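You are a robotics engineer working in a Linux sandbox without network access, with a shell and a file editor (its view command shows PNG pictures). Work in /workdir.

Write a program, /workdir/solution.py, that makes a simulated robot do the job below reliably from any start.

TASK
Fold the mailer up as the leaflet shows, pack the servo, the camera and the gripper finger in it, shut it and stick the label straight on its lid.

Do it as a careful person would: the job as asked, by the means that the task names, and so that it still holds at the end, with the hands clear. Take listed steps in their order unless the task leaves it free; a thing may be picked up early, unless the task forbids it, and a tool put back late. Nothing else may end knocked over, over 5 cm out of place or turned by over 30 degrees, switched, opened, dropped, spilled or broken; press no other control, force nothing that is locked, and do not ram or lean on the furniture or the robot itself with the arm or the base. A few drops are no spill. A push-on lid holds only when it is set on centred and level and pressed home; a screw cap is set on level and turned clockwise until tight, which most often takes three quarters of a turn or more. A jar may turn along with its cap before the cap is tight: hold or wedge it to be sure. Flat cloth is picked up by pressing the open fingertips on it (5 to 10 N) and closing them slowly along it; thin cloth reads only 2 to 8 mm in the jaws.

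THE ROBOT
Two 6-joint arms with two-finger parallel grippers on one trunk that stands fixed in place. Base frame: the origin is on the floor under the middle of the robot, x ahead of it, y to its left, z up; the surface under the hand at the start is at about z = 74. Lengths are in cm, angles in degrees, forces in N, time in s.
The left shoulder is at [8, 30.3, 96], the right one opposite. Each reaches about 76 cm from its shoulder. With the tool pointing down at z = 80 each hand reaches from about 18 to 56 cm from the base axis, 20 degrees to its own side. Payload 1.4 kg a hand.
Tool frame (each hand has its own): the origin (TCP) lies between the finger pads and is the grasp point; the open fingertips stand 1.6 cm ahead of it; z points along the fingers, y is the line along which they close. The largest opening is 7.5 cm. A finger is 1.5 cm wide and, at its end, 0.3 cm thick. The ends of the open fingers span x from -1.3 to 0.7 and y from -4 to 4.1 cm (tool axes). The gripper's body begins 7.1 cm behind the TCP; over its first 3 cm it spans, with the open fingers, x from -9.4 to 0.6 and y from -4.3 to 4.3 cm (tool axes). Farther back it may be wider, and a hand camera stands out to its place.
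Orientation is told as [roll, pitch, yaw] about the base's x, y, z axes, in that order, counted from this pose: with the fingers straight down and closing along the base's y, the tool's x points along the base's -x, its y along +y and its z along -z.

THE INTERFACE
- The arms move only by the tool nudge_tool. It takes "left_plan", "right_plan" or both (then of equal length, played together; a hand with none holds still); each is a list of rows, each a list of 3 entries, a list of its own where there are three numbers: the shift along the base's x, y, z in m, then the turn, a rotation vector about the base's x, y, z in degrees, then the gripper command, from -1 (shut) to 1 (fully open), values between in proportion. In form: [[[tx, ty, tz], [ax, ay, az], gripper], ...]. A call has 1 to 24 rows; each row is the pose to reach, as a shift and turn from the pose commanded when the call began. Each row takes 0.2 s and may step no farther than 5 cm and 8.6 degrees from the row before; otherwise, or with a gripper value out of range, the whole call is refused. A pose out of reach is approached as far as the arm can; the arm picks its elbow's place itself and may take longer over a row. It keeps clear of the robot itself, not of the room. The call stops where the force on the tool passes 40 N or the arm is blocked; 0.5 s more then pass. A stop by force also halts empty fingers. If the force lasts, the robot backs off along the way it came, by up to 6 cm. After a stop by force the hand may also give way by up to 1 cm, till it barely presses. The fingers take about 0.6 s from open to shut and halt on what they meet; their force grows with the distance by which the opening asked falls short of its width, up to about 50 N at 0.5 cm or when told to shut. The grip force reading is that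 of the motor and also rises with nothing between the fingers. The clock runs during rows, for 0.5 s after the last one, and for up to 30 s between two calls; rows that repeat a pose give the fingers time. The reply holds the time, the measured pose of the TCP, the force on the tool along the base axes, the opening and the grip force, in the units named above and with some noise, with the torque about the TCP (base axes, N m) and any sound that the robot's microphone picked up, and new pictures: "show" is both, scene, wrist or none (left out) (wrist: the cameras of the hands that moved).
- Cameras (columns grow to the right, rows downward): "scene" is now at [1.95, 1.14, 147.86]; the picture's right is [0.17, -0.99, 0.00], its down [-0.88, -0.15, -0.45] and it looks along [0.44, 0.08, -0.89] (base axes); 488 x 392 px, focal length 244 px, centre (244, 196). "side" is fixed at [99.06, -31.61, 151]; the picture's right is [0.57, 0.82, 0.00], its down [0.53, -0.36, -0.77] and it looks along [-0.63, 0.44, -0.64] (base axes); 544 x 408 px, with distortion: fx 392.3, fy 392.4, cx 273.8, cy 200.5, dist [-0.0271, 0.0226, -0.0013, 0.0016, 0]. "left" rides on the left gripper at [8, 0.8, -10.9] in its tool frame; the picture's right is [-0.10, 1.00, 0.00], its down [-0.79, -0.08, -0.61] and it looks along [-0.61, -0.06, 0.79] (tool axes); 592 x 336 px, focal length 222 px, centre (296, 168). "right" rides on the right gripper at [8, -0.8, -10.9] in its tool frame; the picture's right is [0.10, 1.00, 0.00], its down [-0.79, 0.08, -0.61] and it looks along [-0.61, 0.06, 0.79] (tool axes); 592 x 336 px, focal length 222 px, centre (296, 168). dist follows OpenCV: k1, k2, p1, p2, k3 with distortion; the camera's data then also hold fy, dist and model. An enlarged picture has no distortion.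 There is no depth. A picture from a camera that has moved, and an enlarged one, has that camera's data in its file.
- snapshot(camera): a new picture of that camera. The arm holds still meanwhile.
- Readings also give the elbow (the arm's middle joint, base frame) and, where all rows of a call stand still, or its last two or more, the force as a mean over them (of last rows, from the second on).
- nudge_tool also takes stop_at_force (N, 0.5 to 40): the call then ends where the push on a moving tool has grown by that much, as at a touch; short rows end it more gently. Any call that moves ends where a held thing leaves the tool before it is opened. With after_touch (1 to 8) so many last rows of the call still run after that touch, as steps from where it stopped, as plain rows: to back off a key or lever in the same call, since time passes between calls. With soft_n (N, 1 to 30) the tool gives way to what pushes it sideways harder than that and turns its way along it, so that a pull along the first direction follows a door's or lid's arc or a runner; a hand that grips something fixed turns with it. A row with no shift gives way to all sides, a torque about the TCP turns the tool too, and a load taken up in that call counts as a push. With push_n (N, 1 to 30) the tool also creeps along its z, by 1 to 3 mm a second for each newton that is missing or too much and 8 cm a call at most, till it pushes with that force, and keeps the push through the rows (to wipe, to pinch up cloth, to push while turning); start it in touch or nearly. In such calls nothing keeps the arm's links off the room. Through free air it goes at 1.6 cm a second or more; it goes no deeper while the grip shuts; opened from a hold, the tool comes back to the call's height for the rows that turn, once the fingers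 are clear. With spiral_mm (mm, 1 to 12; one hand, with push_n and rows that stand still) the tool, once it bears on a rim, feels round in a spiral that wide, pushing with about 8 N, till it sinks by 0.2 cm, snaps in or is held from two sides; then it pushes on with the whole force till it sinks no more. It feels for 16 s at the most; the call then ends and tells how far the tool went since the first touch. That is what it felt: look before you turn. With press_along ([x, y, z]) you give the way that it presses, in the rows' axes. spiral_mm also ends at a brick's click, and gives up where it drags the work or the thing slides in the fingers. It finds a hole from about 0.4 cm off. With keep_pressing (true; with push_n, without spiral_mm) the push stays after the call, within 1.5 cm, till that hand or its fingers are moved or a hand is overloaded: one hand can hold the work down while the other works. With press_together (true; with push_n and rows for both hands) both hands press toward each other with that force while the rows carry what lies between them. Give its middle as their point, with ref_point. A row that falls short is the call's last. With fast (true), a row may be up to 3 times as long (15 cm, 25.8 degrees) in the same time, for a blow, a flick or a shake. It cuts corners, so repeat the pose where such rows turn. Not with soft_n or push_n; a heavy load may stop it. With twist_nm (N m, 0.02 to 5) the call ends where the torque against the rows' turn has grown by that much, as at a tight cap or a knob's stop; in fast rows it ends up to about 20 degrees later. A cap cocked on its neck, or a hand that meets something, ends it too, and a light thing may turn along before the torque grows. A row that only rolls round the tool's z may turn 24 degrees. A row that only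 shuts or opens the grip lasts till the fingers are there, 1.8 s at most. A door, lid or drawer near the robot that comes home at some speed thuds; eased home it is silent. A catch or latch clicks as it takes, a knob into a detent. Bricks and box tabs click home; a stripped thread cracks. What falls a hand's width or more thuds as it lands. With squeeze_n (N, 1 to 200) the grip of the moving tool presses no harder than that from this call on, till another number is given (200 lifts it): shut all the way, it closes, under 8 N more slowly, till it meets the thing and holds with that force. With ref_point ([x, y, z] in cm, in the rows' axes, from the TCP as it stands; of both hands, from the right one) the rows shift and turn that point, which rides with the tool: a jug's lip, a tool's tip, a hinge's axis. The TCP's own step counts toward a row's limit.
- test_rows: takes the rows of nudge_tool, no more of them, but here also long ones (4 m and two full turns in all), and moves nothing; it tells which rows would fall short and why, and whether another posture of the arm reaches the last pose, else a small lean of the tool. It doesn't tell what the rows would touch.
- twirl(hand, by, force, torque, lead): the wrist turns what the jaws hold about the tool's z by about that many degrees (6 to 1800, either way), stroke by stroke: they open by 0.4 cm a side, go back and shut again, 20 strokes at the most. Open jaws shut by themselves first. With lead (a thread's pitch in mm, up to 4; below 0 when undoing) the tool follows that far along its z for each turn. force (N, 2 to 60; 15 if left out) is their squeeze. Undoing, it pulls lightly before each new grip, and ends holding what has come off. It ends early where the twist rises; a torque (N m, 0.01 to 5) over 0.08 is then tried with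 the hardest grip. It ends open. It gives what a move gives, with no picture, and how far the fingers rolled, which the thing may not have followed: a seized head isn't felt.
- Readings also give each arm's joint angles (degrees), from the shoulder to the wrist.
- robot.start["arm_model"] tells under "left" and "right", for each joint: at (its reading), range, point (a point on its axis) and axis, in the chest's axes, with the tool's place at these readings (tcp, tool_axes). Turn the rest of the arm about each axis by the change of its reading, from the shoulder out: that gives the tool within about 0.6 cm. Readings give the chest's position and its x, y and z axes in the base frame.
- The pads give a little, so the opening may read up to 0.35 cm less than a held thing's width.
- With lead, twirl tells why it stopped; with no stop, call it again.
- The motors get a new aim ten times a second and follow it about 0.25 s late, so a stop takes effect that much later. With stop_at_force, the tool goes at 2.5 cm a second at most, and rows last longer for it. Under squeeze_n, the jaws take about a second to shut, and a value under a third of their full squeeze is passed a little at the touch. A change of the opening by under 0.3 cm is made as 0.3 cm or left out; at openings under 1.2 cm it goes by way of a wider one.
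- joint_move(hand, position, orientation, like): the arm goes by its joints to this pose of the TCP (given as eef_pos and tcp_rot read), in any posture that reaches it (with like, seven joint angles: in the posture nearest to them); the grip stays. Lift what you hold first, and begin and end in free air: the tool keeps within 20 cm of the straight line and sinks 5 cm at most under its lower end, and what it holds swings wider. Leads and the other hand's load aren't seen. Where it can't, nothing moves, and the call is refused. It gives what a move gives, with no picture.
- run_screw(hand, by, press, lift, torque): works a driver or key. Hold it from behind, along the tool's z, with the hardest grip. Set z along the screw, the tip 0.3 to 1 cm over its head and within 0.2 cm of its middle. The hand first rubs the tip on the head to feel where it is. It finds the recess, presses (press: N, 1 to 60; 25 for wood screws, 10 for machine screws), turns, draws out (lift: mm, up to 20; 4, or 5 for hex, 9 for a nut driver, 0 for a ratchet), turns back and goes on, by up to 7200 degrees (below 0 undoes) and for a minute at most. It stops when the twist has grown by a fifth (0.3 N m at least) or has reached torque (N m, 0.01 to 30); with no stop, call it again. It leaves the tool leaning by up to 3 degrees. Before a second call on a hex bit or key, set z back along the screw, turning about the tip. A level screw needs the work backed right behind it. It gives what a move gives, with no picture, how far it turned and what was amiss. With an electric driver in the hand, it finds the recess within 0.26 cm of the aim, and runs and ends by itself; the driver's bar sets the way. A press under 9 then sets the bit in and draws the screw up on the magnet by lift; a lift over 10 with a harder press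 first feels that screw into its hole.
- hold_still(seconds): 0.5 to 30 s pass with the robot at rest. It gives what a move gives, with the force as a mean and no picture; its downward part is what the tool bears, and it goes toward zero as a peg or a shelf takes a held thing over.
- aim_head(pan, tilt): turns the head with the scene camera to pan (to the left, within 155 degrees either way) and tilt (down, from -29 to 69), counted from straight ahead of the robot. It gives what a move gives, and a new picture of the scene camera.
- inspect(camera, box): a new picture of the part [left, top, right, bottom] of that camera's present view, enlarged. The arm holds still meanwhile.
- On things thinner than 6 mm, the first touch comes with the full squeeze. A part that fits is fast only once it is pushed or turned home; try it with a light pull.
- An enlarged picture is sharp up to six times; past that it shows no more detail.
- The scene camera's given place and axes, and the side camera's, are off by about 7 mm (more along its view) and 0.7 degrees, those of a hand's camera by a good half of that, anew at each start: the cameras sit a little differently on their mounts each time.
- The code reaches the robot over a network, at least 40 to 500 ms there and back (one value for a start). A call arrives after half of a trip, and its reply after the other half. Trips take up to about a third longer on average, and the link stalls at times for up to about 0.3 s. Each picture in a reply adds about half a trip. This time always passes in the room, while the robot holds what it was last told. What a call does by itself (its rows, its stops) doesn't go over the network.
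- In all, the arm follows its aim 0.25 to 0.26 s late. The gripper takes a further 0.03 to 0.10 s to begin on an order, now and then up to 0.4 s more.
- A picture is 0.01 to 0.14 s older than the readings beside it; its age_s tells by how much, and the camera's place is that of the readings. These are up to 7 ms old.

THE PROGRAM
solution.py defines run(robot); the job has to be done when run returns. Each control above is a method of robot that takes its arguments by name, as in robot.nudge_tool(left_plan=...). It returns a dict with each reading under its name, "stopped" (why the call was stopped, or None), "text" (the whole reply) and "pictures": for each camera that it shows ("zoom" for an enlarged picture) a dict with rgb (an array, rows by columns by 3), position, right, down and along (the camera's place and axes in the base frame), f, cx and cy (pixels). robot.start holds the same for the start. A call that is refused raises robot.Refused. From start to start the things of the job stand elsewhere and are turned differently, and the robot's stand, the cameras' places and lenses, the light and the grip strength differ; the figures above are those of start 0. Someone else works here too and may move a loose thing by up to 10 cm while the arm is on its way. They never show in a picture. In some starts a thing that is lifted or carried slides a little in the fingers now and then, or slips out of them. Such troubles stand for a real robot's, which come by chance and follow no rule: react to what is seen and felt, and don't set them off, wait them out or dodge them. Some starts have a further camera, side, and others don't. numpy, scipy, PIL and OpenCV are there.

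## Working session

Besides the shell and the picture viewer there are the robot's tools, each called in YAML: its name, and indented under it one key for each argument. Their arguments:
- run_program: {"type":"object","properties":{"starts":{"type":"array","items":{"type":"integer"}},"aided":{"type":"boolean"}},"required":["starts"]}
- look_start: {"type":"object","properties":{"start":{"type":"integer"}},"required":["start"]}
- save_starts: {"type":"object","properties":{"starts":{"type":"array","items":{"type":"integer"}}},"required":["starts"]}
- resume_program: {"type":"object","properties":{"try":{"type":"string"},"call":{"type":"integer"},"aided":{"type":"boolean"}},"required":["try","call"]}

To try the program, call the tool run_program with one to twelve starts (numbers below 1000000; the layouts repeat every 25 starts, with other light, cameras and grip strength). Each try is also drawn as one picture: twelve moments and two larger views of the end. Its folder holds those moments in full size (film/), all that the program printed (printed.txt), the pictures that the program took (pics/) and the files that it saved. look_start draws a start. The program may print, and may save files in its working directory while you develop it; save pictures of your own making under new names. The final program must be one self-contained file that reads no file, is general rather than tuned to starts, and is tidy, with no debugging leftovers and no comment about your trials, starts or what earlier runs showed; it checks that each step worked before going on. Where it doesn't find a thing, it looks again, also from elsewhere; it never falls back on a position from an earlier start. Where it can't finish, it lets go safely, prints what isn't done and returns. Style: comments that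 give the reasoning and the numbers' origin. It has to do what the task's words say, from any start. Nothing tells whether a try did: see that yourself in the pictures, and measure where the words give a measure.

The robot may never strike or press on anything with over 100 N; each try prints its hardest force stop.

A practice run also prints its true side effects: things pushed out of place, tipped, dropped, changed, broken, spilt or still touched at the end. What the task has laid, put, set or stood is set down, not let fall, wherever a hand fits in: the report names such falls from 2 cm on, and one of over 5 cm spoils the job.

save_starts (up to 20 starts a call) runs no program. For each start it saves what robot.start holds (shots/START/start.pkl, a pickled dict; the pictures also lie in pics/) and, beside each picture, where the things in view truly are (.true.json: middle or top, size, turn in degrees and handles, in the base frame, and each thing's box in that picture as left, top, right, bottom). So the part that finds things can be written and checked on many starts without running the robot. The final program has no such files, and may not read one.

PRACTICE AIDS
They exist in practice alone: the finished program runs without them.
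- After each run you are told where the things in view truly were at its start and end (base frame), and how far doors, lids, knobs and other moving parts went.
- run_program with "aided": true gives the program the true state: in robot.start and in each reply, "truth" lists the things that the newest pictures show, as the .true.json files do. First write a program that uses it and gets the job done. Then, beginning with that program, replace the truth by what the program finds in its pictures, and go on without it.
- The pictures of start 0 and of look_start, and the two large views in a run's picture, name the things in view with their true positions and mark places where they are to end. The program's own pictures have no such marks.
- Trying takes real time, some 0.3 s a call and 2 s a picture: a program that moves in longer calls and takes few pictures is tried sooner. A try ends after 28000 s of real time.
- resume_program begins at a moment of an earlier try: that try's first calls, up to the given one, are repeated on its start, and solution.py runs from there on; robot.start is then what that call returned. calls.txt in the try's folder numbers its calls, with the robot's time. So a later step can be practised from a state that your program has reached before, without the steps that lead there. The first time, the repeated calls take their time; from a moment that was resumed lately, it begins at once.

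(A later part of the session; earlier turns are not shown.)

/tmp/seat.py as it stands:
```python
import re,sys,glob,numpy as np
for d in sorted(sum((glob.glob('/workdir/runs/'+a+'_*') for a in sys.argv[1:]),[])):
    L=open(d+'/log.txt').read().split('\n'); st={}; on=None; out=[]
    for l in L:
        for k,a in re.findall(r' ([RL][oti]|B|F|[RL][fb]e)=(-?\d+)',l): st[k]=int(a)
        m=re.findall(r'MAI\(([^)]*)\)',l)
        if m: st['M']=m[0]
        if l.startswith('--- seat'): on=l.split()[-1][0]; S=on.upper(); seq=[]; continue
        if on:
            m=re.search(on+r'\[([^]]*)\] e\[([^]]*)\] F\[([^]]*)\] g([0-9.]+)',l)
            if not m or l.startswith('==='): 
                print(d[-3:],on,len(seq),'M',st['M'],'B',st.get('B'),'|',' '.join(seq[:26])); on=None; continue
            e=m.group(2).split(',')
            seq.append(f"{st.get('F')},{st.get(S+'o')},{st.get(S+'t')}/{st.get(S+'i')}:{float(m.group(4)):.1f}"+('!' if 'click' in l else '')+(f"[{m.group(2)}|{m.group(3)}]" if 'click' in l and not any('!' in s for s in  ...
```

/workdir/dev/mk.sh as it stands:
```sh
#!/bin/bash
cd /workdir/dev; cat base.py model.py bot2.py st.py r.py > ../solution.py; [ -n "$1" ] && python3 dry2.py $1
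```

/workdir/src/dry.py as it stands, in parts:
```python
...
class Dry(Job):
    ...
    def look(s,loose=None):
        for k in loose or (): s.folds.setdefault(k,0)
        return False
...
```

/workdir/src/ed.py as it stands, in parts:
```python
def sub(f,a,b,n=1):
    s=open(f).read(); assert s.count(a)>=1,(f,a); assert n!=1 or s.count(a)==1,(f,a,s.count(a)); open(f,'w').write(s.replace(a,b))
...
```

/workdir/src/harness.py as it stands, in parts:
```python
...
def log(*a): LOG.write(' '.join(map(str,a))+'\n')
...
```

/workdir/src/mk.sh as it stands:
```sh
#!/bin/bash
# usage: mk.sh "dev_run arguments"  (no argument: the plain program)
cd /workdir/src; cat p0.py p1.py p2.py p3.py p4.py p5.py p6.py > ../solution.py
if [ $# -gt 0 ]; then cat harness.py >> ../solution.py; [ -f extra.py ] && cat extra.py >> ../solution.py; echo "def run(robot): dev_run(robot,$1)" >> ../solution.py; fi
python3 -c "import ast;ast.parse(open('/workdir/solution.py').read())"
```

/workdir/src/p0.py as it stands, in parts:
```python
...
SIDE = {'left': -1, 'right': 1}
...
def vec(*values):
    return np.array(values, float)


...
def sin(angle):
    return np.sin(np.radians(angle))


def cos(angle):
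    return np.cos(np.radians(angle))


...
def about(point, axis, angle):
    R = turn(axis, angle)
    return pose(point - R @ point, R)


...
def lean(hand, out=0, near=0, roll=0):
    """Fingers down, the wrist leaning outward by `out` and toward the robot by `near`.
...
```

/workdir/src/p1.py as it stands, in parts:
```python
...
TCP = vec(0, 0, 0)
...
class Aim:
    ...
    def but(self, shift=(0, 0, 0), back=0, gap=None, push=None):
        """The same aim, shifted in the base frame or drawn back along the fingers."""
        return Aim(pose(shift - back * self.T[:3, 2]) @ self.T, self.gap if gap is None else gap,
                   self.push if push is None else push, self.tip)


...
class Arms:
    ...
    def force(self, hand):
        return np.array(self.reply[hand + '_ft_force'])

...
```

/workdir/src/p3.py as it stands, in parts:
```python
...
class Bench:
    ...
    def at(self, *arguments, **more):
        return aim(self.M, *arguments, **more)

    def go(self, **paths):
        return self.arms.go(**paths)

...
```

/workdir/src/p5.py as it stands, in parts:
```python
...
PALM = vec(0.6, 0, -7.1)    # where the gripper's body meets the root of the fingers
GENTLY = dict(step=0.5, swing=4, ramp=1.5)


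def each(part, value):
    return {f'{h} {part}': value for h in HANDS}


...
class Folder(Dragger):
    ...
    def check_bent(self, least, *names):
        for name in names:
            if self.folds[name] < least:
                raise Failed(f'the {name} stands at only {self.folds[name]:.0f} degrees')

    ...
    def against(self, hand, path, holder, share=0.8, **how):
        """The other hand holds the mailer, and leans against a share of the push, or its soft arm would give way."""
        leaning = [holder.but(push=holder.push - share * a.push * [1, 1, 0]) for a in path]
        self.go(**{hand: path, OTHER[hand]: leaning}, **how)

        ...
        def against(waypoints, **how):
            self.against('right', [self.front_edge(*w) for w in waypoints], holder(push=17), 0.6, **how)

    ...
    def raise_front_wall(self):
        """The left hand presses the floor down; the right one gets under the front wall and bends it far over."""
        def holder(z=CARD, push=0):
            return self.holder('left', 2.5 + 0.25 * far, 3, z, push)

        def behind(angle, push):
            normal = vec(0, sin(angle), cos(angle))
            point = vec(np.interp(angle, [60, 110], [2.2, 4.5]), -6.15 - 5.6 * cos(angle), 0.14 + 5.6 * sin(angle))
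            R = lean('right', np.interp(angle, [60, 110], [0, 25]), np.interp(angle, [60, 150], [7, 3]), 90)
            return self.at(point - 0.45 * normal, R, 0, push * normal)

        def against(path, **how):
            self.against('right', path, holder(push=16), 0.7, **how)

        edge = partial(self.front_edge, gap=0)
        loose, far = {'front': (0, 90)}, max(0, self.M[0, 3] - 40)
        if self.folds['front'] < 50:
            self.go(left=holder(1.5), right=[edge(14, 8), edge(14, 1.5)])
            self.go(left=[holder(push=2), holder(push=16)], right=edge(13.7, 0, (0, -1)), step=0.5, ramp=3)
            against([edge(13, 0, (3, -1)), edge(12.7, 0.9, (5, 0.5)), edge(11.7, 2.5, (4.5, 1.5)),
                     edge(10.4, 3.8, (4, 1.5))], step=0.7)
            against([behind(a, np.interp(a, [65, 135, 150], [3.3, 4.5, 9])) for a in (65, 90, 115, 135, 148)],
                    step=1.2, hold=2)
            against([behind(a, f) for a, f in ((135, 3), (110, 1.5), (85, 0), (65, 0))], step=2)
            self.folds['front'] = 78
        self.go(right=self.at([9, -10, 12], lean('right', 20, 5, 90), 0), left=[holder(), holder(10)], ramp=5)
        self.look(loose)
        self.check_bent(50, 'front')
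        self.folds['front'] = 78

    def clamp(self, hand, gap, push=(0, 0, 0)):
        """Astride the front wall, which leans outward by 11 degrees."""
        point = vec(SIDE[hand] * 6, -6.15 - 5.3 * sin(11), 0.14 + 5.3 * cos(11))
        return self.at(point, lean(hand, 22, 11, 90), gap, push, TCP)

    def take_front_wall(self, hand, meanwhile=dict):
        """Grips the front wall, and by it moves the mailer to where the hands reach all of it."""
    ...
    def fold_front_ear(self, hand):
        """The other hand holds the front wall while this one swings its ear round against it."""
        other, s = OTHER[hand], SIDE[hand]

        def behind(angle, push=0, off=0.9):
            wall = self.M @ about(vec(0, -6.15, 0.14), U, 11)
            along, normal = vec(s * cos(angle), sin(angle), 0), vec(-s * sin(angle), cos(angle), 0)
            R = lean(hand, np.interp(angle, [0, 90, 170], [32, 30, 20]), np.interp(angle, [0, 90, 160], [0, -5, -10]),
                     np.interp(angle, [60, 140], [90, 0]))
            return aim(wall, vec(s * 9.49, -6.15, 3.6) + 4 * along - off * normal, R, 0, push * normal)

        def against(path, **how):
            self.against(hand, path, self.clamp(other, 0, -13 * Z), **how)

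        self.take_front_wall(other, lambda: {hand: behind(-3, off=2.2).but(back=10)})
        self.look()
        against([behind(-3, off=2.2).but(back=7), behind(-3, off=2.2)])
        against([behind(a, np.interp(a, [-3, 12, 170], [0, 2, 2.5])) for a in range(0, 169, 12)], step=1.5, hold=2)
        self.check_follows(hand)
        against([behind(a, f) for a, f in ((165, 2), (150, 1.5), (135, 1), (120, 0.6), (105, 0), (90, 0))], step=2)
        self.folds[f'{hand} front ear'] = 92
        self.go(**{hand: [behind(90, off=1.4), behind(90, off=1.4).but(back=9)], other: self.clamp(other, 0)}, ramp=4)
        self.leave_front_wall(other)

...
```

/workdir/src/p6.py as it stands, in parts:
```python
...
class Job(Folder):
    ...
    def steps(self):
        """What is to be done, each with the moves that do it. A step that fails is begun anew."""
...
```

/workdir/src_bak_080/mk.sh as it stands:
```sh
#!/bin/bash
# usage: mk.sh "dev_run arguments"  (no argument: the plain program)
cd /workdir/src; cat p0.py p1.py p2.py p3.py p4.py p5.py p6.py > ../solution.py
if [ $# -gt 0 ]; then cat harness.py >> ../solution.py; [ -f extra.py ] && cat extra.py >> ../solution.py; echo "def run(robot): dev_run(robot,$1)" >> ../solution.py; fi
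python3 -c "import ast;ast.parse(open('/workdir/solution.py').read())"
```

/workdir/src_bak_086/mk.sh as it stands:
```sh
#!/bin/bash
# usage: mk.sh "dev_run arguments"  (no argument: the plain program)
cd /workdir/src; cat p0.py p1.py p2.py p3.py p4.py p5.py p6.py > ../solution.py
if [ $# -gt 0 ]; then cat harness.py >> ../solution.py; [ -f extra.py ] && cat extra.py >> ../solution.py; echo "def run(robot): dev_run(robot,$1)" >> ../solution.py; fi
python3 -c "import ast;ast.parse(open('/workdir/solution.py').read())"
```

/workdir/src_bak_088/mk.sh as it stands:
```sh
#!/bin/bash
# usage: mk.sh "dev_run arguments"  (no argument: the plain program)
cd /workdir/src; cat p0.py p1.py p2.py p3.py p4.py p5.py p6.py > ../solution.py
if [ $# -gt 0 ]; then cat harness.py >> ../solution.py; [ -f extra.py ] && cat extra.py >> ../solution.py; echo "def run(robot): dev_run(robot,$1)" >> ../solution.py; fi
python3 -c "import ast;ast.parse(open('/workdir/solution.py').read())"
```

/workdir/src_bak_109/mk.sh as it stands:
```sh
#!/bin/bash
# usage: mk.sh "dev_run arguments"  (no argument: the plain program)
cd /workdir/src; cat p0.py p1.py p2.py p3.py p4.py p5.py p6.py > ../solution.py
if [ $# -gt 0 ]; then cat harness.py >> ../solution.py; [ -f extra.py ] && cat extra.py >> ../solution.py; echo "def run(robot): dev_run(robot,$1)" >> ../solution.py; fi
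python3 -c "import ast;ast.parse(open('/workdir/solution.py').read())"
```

```bash
cd /workdir/src; cat ed.py; python3 - <<'E'
from ed import *
sub('p5.py',"""            against([behind(a, np.interp(a, [65, 135, 150], [3.3, 4.5, 9])) for a in (65, 90, 115, 135, 148)],
                    step=1.2, hold=2)
            against([behind(a, f) for a, f in ((135, 3), (110, 1.5), (85, 0), (65, 0))], step=2)
            self.folds['front'] = 78
""","""            # It has to rest nearly upright, or its ears stand too high for the side walls to roll over them.
            # From 130 degrees on the ears bear on the flat card, and it takes more force.
            against([behind(a, f) for a, f in ((65, 3.3), (90, 3.7), (115, 4.2), (135, 6), (150, 11), (170, 13))],
                    step=1.2, hold=2)
            against([behind(a, f) for a, f in ((155, 4), (135, 2.5), (110, 1), (90, 0), (72, 0))], step=2)
            self.folds['front'] = 90 - FRONT_LEAN
""")
sub('p5.py',"""        self.check_bent(50, 'front')
        self.folds['front'] = 78
""","""        self.check_bent(50, 'front')
        self.folds['front'] = 90 - FRONT_LEAN
""")
sub('p5.py','''        """Astride the front wall, which leans outward by 11 degrees."""
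        point = vec(SIDE[hand] * 6, -6.15 - 5.3 * sin(11), 0.14 + 5.3 * cos(11))
        return self.at(point, lean(hand, 22, 11, 90), gap, push, TCP)''','''        """Astride the front wall."""
        point = vec(SIDE[hand] * 6, -6.15 - 5.3 * sin(FRONT_LEAN), 0.14 + 5.3 * cos(FRONT_LEAN))
        return self.at(point, lean(hand, 22, FRONT_LEAN, 90), gap, push, TCP)''')
sub('p5.py',"about(vec(0, -6.15, 0.14), U, 11)","about(vec(0, -6.15, 0.14), U, FRONT_LEAN)")
sub('p5.py',"GENTLY = dict(step=0.5, swing=4, ramp=1.5)\n","GENTLY = dict(step=0.5, swing=4, ramp=1.5)\nFRONT_LEAN = 6              # outward, of the front wall once it has sprung back\n")
sub('p5.py',"""        self.take_front_wall(other, lambda: {hand: behind(-3, off=2.2).but(back=10)})
        self.look()
        against([behind(-3, off=2.2).but(back=7), behind(-3, off=2.2)])
        against([behind(a, np.interp(a, [-3, 12, 170], [0, 2, 2.5])) for a in range(0, 169, 12)], step=1.5, hold=2)
""","""        start = behind(-10, off=2.2)
        self.take_front_wall(other, lambda: {hand: start.but(back=10)})
        self.look()
        against([start.but(back=7), start])
        against([behind(a, np.interp(a, [-3, 12, 170], [0, 2, 2.5])) for a in range(0, 169, 12)], step=1.5, hold=2)
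""")
E
(python3 dry.py "[0,14,2]" -u 8 | grep -A12 -E "front wall|####|front ear" | cut -c1-160 | head -70); grep "=== 4,1" ../runs/109_*/log.txt
```

```text
def sub(f,a,b,n=1):
    s=open(f).read(); assert s.count(a)>=1,(f,a); assert n!=1 or s.count(a)==1,(f,a,s.count(a)); open(f,'w').write(s.replace(a,b))
def between(f,a,b,new):
    s=open(f).read(); i=s.index(a); j=s.index(b,i) if b else len(s); open(f,'w').write(s[:i]+new+s[j:])
#### layout 0
  = measuring the blank 0 0
  = finding the things 1 2
  = laying the blank straight 1 2
   stroke [ 29.7   6.8 -85. ] -> [ 40.   2. -90.]
   7 [r fb-fixture -1.5]
   8 [r fb-fixture -4.5] [r body-fixture -0.8]
  = bending the inner walls 17 28
   18 [r fa-fixture -4.3] [r fb-fixture -4.7]
   19 [r fa-fixture -6.1] [r fb-fixture -6.5]
   20 [r fa-fixture -7.4] [r fb-fixture -8.1] [r body-fixture -0.5]
   21 [r fa-fixture -1.7] [r fb-fixture -7.9] [r body-fixture -0.3]
   25 [r fb-fixture -3.6] [r fa-fixture -2.8]
--
  = raising the front wall 35 67
   38 [l body-table -0.7]
   39 [l body-table -1.9] [hands cam-fa 2.1]
   40 [hands cam-fa 2.7] [l body-table -1.9]
   41 [l body-table -2.0]
   42 [l body-table -2.0]
   43 [l body-table -1.4]
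   44 [l body-table 0.6]
   47 [hands cam-body 2.7] [l body-table 0.4]
   48 [hands cam-body 2.5] [l body-table -0.6] [hands cam-fa 1.7]
   49 [l body-table -0.6]
   50 [l body-table 0.0]
  = folding the right front ear 51 108
  = folding the left front ear 64 132
  = folding the left back ear 77 155
   ok 91 187 work [ 40.   2. -90.]
#### layout 14
  = measuring the blank 0 0
  = finding the things 1 2
  = laying the blank straight 1 2
   take gripper finger (0, 20)
   aside gripper finger [36.7 31.  34. ] -> [39. 34.  0.]
   stroke [ 36.4   0.5 -78. ] -> [ 43.  -0. -90.]
  = bending the inner walls 28 42
  = raising the front wall 46 81
   49 [l body-table -1.4]
   50 [l body-table -2.7] [hands cam-fa 2.2]
   51 [hands cam-fa 2.9] [l body-table -2.6]
   52 [l body-table -2.7]
   53 [l body-table -2.7]
   54 [l body-table -2.2]
   55 [l body-table 0.1]
   58 [hands cam-body 2.9] [l body-table -0.0]
   59 [l body-table -1.1] [hands cam-fa 2.9]
   60 [l body-table -1.1]
   61 [l body-table -0.4]
  = folding the right front ear 62 122
  = folding the left front ear 75 147
  = folding the left back ear 88 170
   ok 102 202 work [ 43.   0. -90.]
#### layout 2
  = measuring the blank 0 0
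  = finding the things 1 2
  = laying the blank straight 1 2
   take servo (0, 20)
   aside servo [38.4 31.2 81. ] -> [38. 32.  0.]
   stroke [47.7 -8.1 33. ] -> [51.2 -1.6 98.6]
   stroke [51.2 -1.6 98.6] -> [ 49.4   4.1 164.1]
   stroke [ 49.4   4.1 164.1] -> [  46.2    4.7 -130.3]
   stroke [  46.2    4.7 -130.3] -> [ 46.   3. -90.]
   take servo (0, 20)
   aside servo [38. 32.  0.] -> [40. 36.  0.]
  = bending the inner walls 51 81
  = raising the front wall 69 120
   72 [l body-table -1.5]
   73 [l body-table -2.8] [hands cam-fa 2.3] [l motor-table 1.0]
../runs/109_start175/log.txt:=== 4,1 raising the front wall call 91 t 209 21:48:47
../runs/109_start177/log.txt:=== 4,1 raising the front wall call 134 t 268 21:52:33
../runs/109_start180/log.txt:=== 4,1 raising the front wall call 97 t 186 21:48:53
../runs/109_start183/log.txt:=== 4,1 raising the front wall call 116 t 235 21:50:19
../runs/109_start186/log.txt:=== 4,1 raising the front wall call 145 t 262 21:51:23
../runs/109_start190/log.txt:=== 4,1 raising the front wall call 104 t 197 21:50:02
../runs/109_start191/log.txt:=== 4,1 raising the front wall call 97 t 204 21:50:00
../runs/109_start192/log.txt:=== 4,1 raising the front wall call 142 t 264 21:51:18
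../runs/109_start193/log.txt:=== 4,1 raising the front wall call 104 t 234 21:49:25
../runs/109_start194/log.txt:=== 4,1 raising the front wall call 104 t 206 21:49:22
../runs/109_start197/log.txt:=== 4,1 raising the front wall call 148 t 272 21:52:55
../runs/109_start198/log.txt:=== 4,1 raising the front wall call 82 t 186 21:47:58
```

```bash
cd /workdir/src; ./mk.sh "resume=[('109_start198',(4,1),None,10)],tries=1"
```

```text
(no output)
```

resume_program:
  try: "109_start198"
  call: 82
  aided: true

```text
start 198: the program ran to its end; ended at 256 s after 32 calls; force stops 0; side effects: spares box front is still touched; spares box left front ear is still touched; picture: runs/111_start198/film.png
truly, at the start (base frame, cm): mailer middle [42.8, 10.2, 74.1], turned -99.0 degrees; servo middle [25.9, 38.9, 74.9], turned 161.0 degrees; mailer inside top [43.2, 10.2, 74.3], turned -99.0 degrees; camera middle [31.0, 47.7, 74.9], turned 102.0 degrees; gripper finger middle [38.2, 57.5, 74.9], turned 47.0 degrees; label middle [39.7, -29.2, 81.5], turned -92.0 degrees; label feeder middle [44.0, -29.3, 77.7], turned -92.0 degrees; mailer left front ear middle [35.5, 23.8, 74.1], turned to -0.0 degrees (shut 90.0, open 0.0); mailer left inner wall middle [46.1, 30.6, 74.1], turned to 0.0 degrees (shut 90.0, open 0.0); mailer left wall top middle [45.6, 27.0, 74.1], turned to 0.0 degrees (shut 90.0, open 0.0); mailer left outer wall middle [45.0, 23.3, 74.1], turned to 0.0 degrees (shut 90.0, open 0.0); mailer right inner wall middle [39.5, -10.2, 74.1], turned to 0.0 degrees (shut 90.0, open 0.0); mailer front wall middle [33.4, 11.8, 74.1], turned to 0.0 degrees (shut 90.0, open 0.0); mailer right wall top middle [40.1, -6.5, 74.1], turned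 to 0.0 degrees (shut 90.0, open 0.0); mailer left back ear middle [54.1, 20.8, 74.1], turned to 0.0 degrees (shut 90.0, open 0.0); mailer right outer wall middle [40.7, -2.8, 74.1], turned to 0.0 degrees (shut 90.0, open 0.0)
truly, at the end (base frame, cm): mailer middle [40.1, 6.9, 74.2], turned -97.0 degrees; servo middle [25.9, 38.9, 74.9], turned 161.0 degrees; mailer inside top [40.5, 6.8, 74.3], turned -97.0 degrees; camera middle [31.0, 47.7, 74.9], turned 102.0 degrees; gripper finger middle [38.2, 57.5, 74.9], turned 47.0 degrees; label middle [39.7, -29.2, 81.5], turned -92.0 degrees; mailer left front ear middle [32.1, 17.1, 77.2], turned to -97.1 degrees (shut 90.0, open 0.0); mailer front wall middle [33.6, 7.7, 77.5], turned to 83.6 degrees (shut 90.0, open 0.0); mailer right front ear middle [30.6, -3.8, 77.2], turned to -35.2 degrees (shut 90.0, open 0.0); mailer right outer wall middle [38.4, -6.3, 74.2], turned to 0.4 degrees (shut 90.0, open 0.0); mailer right wall top middle [37.9, -10.0, 74.2], turned to 0.9 degrees (shut 90.0, open 0.0); mailer left outer wall middle [41.8, 20.0, 74.3], turned to 0.4 degrees (shut 90.0, open 0.0); mailer left wall top middle [42.3, 23.7, 74.3], turned to 1.0 degrees (shut 90.0, open 0.0); mailer right inner wall middle [37.5, -13.0, 76.2], turned to 35.4 degrees (shut 90.0, open 0.0); mailer left inner wall middle [42.7, 26.7, 76.4], turned to 35.9 degrees (shut 90.0, open 0.0); mailer right back ear middle [47.9, -6.5, 74.2], turned to 0.3 degrees (shut 90.0, open 0.0)
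truly, parts that move: mailer left front ear turns from 90 (shut) to 0 (open) degrees: -0 at the start, -97.1 to 0.1 on the way, -97.1 at the end; mailer left inner wall turns from 90 (shut) to 0 (open) degrees: 0 at the start, 0 to 75.2 on the way, 35.9 at the end; mailer left wall top turns from 90 (shut) to 0 (open) degrees: 0 at the start, -2.1 to 12.3 on the way, 1 at the end; mailer left outer wall turns from 90 (shut) to 0 (open) degrees: 0 at the start, -0.1 to 4.9 on the way, 0.4 at the end; mailer right inner wall turns from 90 (shut) to 0 (open) degrees: 0 at the start, 0 to 75.7 on the way, 35.4 at the end; mailer front wall turns from 90 (shut) to 0 (open) degrees: 0 at the start, 0 to 151.6 on the way, 83.6 at the end; mailer right wall top turns from 90 (shut) to 0 (open) degrees: 0 at the start, -1.3 to 11.2 on the way, 0.9 at the end; mailer left back ear turns from 90 (shut) to 0 (open) degrees: 0 at the start, 0 to 0.1 on the way, 0.1 at the end
STOP Failed('the left hand is held up')
```

```bash
cd /workdir; sed -E 's/ _go //' runs/111_start198/log.txt | cut -c1-190
```

```text
RESUME ('109_start198', (4, 1), None, 10) 0.5000000000000213
=== 4,1 raising the front wall call 82 t 0 23:07:21
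83   l[-2.8,2.8,1.5] e[0,-0.2,0] F[0,0,0] g00 r[2.4,-14.0,1.5] e[0,0,0] F[1,1,1] g00  MAI(40.9,8.2,0.1,-89) SER(25.9,38.9,0.9,161) CAM(31.0,47.7,0.9,102) GRI(38.2,57.5,0.9,47) LAB(39.7,-29.2
84   l[-3.1,2.5,0.1] e[-0.3,-0.5,-0.2] F[0,0,17] g00 r[2.5,-13.9,0.2] e[0.1,-0.2,0.2] F[1,-1,4] g00  
85   l[-3.0,2.4,0.1] e[-0.2,-0.6,-0.2] F[0,1,18] g00 r[2.3,-10,3.7] e[-0.1,0.4,-0.1] F[2,-4,-2] g00  F=53 
86   l[-3.0,2.5,0.1] e[-0.2,-0.5,-0.2] F[-1,1,20] g00 r[4.3,-1.0,3.0] e[-0.2,-0.3,1.5] F[2,-4,18] g00  F=152 Rfe=-42 Lfe=-42 
87   l[-3.0,2.5,0.1] e[-0.2,-0.5,-0.2] F[0,-1,18] g00 r[2.7,-8.3,5.4] e[0,0,0.1] F[1,0,0] g00  F=84 Rfe=-35 Lfe=-35 
88   l[-2.9,2.8,9.9] e[-0.1,-0.2,-0.1] F[0,0,-1] g00 r[9.0,-9.9,11.9] e[0,0.1,-0.1] F[-1,0,0] g00  Ri=36 
89 LOOK [ 41.1   7.9 -88.2] err [ 0.1 -0.3 -0.2] n 162  {'F': 84}
=== 5,0 folding the right front ear call 89 t 205 23:08:03
90   l[-8.6,-7.3,11.9] e[0,0,0] F[0,2,0] g4.51 r[18.3,-10.1,11.8] e[-0.1,0.2,0.1] F[-1,2,0] g00  
91 LOOK [ 41.2   7.9 -88.2] err [ 0.2 -0.3 -0.2] n 192  
92   l[-6.1,-6.8,5.3] e[-0.1,-0.1,-0.1] F[0,0,0] g4.51  
93   l[-6.0,-6.8,5.3] e[0,-0.1,-0.1] F[0,-1,1] g0.22  
94   l[-6.0,-6.6,5.3] e[0,0.1,-0.1] F[0,2,-1] g0.22 r[18.7,-6.9,11.8] e[-0.1,0.2,0] F[0,0,0] g00  MAI(38.7,8.3,0.2,-89) 
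95   l[-6.2,-6.9,5.2] e[-0.2,-0.2,-0.2] F[3,1,11] g0.22  
96 LOOK [ 38.7   8.  -89.3] err [ 0.2 -0.3 -0.3] n 168  
97   l[-6.3,-7.0,5.2] e[-0.3,-0.3,-0.2] F[-1,-1,8] g0.22 r[13.5,-6.7,3.0] e[0.2,0,-0.3] F[1,-1,0] g00  
99   l[-6.2,-6.8,5.2] e[-0.2,-0.1,-0.2] F[-1,-2,10] g0.22 r[5.9,-5.7,3.6] e[0.2,-0.9,-0.1] F[0,2,0] g00  
100   l[-6.1,-7.0,5.2] e[-0.1,-0.3,-0.2] F[0,0,10] g0.22 r[10.5,-2.5,3.9] e[0.1,0,-0.1] F[-1,2,0] g00  
101   l[-6.0,-6.8,5.3] e[0,-0.1,-0.1] F[-1,0,0] g0.22 r[15.4,-2.8,11.9] e[0,-0.1,0.1] F[0,1,-1] g00  
102   l[-6.0,-6.8,5.3] e[0,-0.1,-0.1] F[0,0,0] g0.22  
103   l[-6.0,-6.8,5.3] e[0,-0.1,-0.1] F[0,0,0] g2.52  
104   l[-8.7,-7.4,11.9] e[-0.1,-0.1,0] F[1,0,-2] g2.52  
=== 6,0 folding the left front ear call 104 t 237 23:09:17
105   l[-18.3,-10.4,11.5] e[0,-0.1,-0.2] F[1,-1,0] g00 r[8.6,-7.4,12.4] e[0,0,0.5] F[1,0,0] g4.48  
106 LOOK [ 38.7   8.  -89.2] err [ 0.2 -0.2 -0.2] n 201  
107   r[6.1,-6.7,5.5] e[0.1,0,0.1] F[1,0,1] g4.48  
108   r[6.0,-6.6,5.5] e[0,0.1,0] F[1,0,1] g0.22  
109   l[-18.3,-10.4,11.6] e[0,-0.1,-0.1] F[0,0,0] g00 r[6.0,-6.5,5.5] e[0,0.2,0.1] F[0,1,0] g0.22  
110   r[6.2,-6.7,5.3] e[0.2,0.1,-0.1] F[0,0,15] g0.22  
111 LOOK [ 38.6   8.  -90. ] err [ 0.2 -0.3 -0. ] n 178  
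112   l[-13.4,-10.2,4.4] e[-0.5,-0.9,1.1] F[-12,-7,31] g00 r[6.2,-6.7,5.3] e[0.2,0.1,-0.1] F[3,-4,13] g0.25  Lfe=-44 
114   l[-8.4,-9.1,5.2] e[-2.7,-4.3,1.5] F[-9,0,13] g00 r[6.6,-5.7,5.4] e[0.6,1.0,0] F[2,0,12] g0.25 a[1,0,-6]  MAI(40.1,6.9,0.2,-97) Lfe=-97 
FAILED Failed('the left hand is held up')

PRINT STOP Failed('the left hand is held up')
STATE F=84 B=-0 Lo=0 Lbe=0 Rfe=-35 Lt=1 Lfe=-97 lid=-0 Li=36 Ro=0 Rt=1 Rbe=0 Ri=35
```

```bash
cd /workdir/src; python3 - <<'E'
from ed import *
sub('p5.py',"""        start = behind(-10, off=2.2)
        self.take_front_wall(other, lambda: {hand: start.but(back=10)})
        self.look()
        against([start.but(back=7), start])
        against([behind(a, np.interp(a, [-3, 12, 170], [0, 2, 2.5])) for a in range(0, 169, 12)], step=1.5, hold=2)
""","""        # Raising the wall has bent the ear outward, by up to 45 degrees.
        start = behind(0, off=6.3).but(-s * self.M[:3, 0])
        self.take_front_wall(other, lambda: {hand: start.but(back=10)})
        self.look()
        against([start.but(back=7), start])
        against([behind(a, np.interp(a, [0, 12, 170], [1, 2, 2.5])) for a in range(0, 169, 12)], step=1.5, hold=2)
""")
sub('p5.py',"""        start = behind(0, off=6.3).but(-s * self.M[:3, 0])
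        self.take_front_wall(other, lambda: {hand: start.but(back=10)})
        self.look()
        against([start.but(back=7), start])
""","""        self.take_front_wall(other, lambda: {hand: before(10)})
        self.look()
        against([before(7), before(0)])
""")
sub('p5.py',"""        def against(path, **how):
            self.against(hand, path, self.clamp(other, 0, -13 * Z), **how)

        # Raising the wall has bent the ear outward, by up to 45 degrees.
""","""        def before(back):
            \"\"\"Clear of the ear, which raising the wall has bent outward by up to 45 degrees.\"\"\"
            return behind(0, off=6.3).but(-s * self.M[:3, 0], back)

        def against(path, **how):
            self.against(hand, path, self.clamp(other, 0, -13 * Z), **how)

""")
sub('p5.py',"""            self.folds['front'] = 90 - FRONT_LEAN
        self.go(right""","""            self.folds.update(each('front ear', -33), front=90 - FRONT_LEAN)
        self.go(right""")
E
grep -n "front ear" p5.py; (python3 dry.py "[0,14,2,16,7]" -u 8 | awk '/front ear|####/{p=1} /back ear|the blank|inner|front wall/{p=0} p' | cut -c1-160 | head -70); ./mk.sh "resume=[('111_start198',(5,0),'ears')],tries=1"; cat > extra.py <<'E'
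def ears(job):
    job.folds.update(each('front ear',-33))
    for i,(what,moves) in enumerate(job.steps()):
        if 5<=i<=10:
            for j,m in enumerate(moves):
                log(f'=== {i},{j} {what}'); m()
E
./mk.sh "resume=[('111_start198',(5,0),'ears')],tries=1"
```

```text
194:            self.folds.update(each('front ear', -33), front=90 - FRONT_LEAN)
253:        self.folds[f'{hand} front ear'] = 92
434:        self.folds.update({'front': 90, f'{hand} front ear': 90, f'{hand} back ear': 90})
#### layout 0
  = folding the right front ear 51 108
  = folding the left front ear 64 133
#### layout 14
  = folding the right front ear 62 122
  = folding the left front ear 75 147
#### layout 2
  = folding the right front ear 85 161
  = folding the left front ear 98 187
#### layout 16
  = folding the right front ear 62 123
  = folding the left front ear 75 148
#### layout 7
  = folding the right front ear 62 123
  = folding the left front ear 75 148
```

resume_program:
  try: "111_start198"
  call: 89
  aided: true

```text
start 198: the program ran to its end; ended at 539 s after 170 calls; force stops 0; side effects: none; picture: runs/112_start198/film.png
truly, at the start (base frame, cm): mailer middle [42.8, 10.2, 74.1], turned -99.0 degrees; servo middle [25.9, 38.9, 74.9], turned 161.0 degrees; mailer inside top [43.2, 10.2, 74.3], turned -99.0 degrees; camera middle [31.0, 47.7, 74.9], turned 102.0 degrees; gripper finger middle [38.2, 57.5, 74.9], turned 47.0 degrees; label middle [39.7, -29.2, 81.5], turned -92.0 degrees; label feeder middle [44.0, -29.3, 77.7], turned -92.0 degrees; mailer left front ear middle [35.5, 23.8, 74.1], turned to -0.0 degrees (shut 90.0, open 0.0); mailer left inner wall middle [46.1, 30.6, 74.1], turned to 0.0 degrees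 (shut 90.0, open 0.0); mailer left wall top middle [45.6, 27.0, 74.1], turned to 0.0 degrees (shut 90.0, open 0.0); mailer left outer wall middle [45.0, 23.3, 74.1], turned to 0.0 degrees (shut 90.0, open 0.0); mailer right inner wall middle [39.5, -10.2, 74.1], turned to 0.0 degrees (shut 90.0, open 0.0); mailer front wall middle [33.4, 11.8, 74.1], turned to 0.0 degrees (shut 90.0, open 0.0); mailer right wall top middle [40.1, -6.5, 74.1], turned to 0.0 degrees (shut 90.0, open 0.0); mailer left back ear middle [54.1, 20.8, 74.1], turned to 0.0 degrees (shut 90.0, open 0.0); mailer right outer wall middle [40.7, -2.8, 74.1], turned to 0.0 degrees (shut 90.0, open 0.0)
truly, at the end (base frame, cm): mailer middle [44.1, 2.1, 74.1], turned -90.0 degrees; servo middle [25.9, 38.9, 74.9], turned 161.0 degrees; mailer inside top [44.5, 2.1, 74.3], turned -90.0 degrees; camera middle [31.0, 47.7, 74.9], turned 102.0 degrees; gripper finger middle [38.2, 57.5, 74.9], turned 47.0 degrees; label middle [39.7, -29.2, 81.5], turned -92.0 degrees; mailer right wall top middle [44.0, -7.4, 81.0], turned to 83.2 degrees (shut 90.0, open 0.0); mailer left wall top middle [44.1, 11.6, 81.0], turned to 89.7 degrees (shut 90.0, open 0.0); mailer right front ear middle [40.5, -7.4, 77.5], turned to 89.5 degrees (shut 90.0, open 0.0); mailer left front ear middle [40.7, 11.7, 77.5], turned to 89.5 degrees (shut 90.0, open 0.0); mailer right inner wall middle [44.0, -7.0, 77.7], turned to 96.1 degrees (shut 90.0, open 0.0); mailer right outer wall middle [44.0, -7.7, 77.6], turned to 89.6 degrees (shut 90.0, open 0.0); mailer left inner wall middle [44.1, 11.3, 77.6], turned to 89.7 degrees (shut 90.0, open 0.0); mailer left outer wall middle [44.1, 12.0, 77.6], turned to 89.6 degrees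 (shut 90.0, open 0.0); mailer left lid wing middle [50.4, 13.3, 87.0], turned to 0.1 degrees (shut 90.0, open 0.0); mailer right lid wing middle [50.3, -9.2, 87.0], turned to -1.3 degrees (shut 90.0, open 0.0)
truly, parts that move: mailer left front ear turns from 90 (shut) to 0 (open) degrees: -0 at the start, -42.5 to 172 on the way, 89.5 at the end; mailer left inner wall turns from 90 (shut) to 0 (open) degrees: 0 at the start, 0 to 134.5 on the way, 89.7 at the end; mailer left wall top turns from 90 (shut) to 0 (open) degrees: 0 at the start, -1.9 to 91 on the way, 89.7 at the end; mailer left outer wall turns from 90 (shut) to 0 (open) degrees: 0 at the start, 0 to 90.4 on the way, 89.6 at the end; mailer right inner wall turns from 90 (shut) to 0 (open) degrees: 0 at the start, 0 to 135.3 on the way, 96.1 at the end; mailer front wall turns from 90 (shut) to 0 (open) degrees: 0 at the start, 0 to 151.6 on the way, 88.1 at the end; mailer right wall top turns from 90 (shut) to 0 (open) degrees: 0 at the start, -1.6 to 85.6 on the way, 83.2 at the end; mailer left back ear turns from 90 (shut) to 0 (open) degrees: 0 at the start, 0 to 172 on the way, 89.5 at the end
```

```bash
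cd /workdir; python3 /tmp/seat.py 112; grep -E "===|FAILED|PRINT" runs/112_start198/log.txt | head -50; wc -l src/*.py
```

```text
198 r 19 M 38.4,8.1,0.2,-90 B 91 | 84,90,50/119:1.7 84,90,67/113:0.8 84,90,67/113:0.8 84,90,67/113:0.9 84,90,67/113:0.9 84,90,67/113:0.9 84,90,67/113:0.9 84,90,73/107:0.9 84,90,73/107:0.9 84,90,73/107:0.9 84,90,79/101:0.9 84,90,79/101:0.9 84,90,79/101:0.9 84,90,79/101:0.9![0.2,-0.4,0.1|3,-2,20] 84,90,79/101:0.9 84,90,79/101:0.9 84,90,84/97:0.9 84,90,84/97:1.3 84,90,84/97:2.5
198 l 10 M 38.3,8.3,0.1,-90 B 91 | 88,89,72/101:1.5 88,89,69/108:1.1 88,89,69/108:1.0 88,89,69/108:0.9 88,89,80/100:0.9![0,-0.1,0.2|0,-3,16] 88,89,80/100:0.9 88,89,80/100:0.9 88,89,91/89:0.9 88,89,91/89:1.3 88,89,91/89:2.5
=== special 23:14:40
=== 5,0 folding the right front ear
=== 6,0 folding the left front ear
=== 7,0 folding the left back ear
=== 8,0 folding the right back ear
=== 9,0 folding the right side
=== 9,1 folding the right side
=== 9,2 folding the right side
=== 10,0 folding the left side
=== 10,1 folding the left side
=== 10,2 folding the left side
=== end 23:30:40
    27 src/collect.py
    86 src/dry.py
     4 src/ed.py
     6 src/extra.py
    50 src/fake.py
   135 src/harness.py
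    29 src/off.py
   132 src/p0.py
   251 src/p1.py
   458 src/p2.py
   248 src/p3.py
   254 src/p4.py
   497 src/p5.py
   315 src/p6.py
     9 src/q.py
    28 src/t1.py
    44 src/t2.py
    28 src/t3.py
    12 src/t4.py
    14 src/t5.py
    12 src/t6.py
    18 src/t7.py
  2657 total
```

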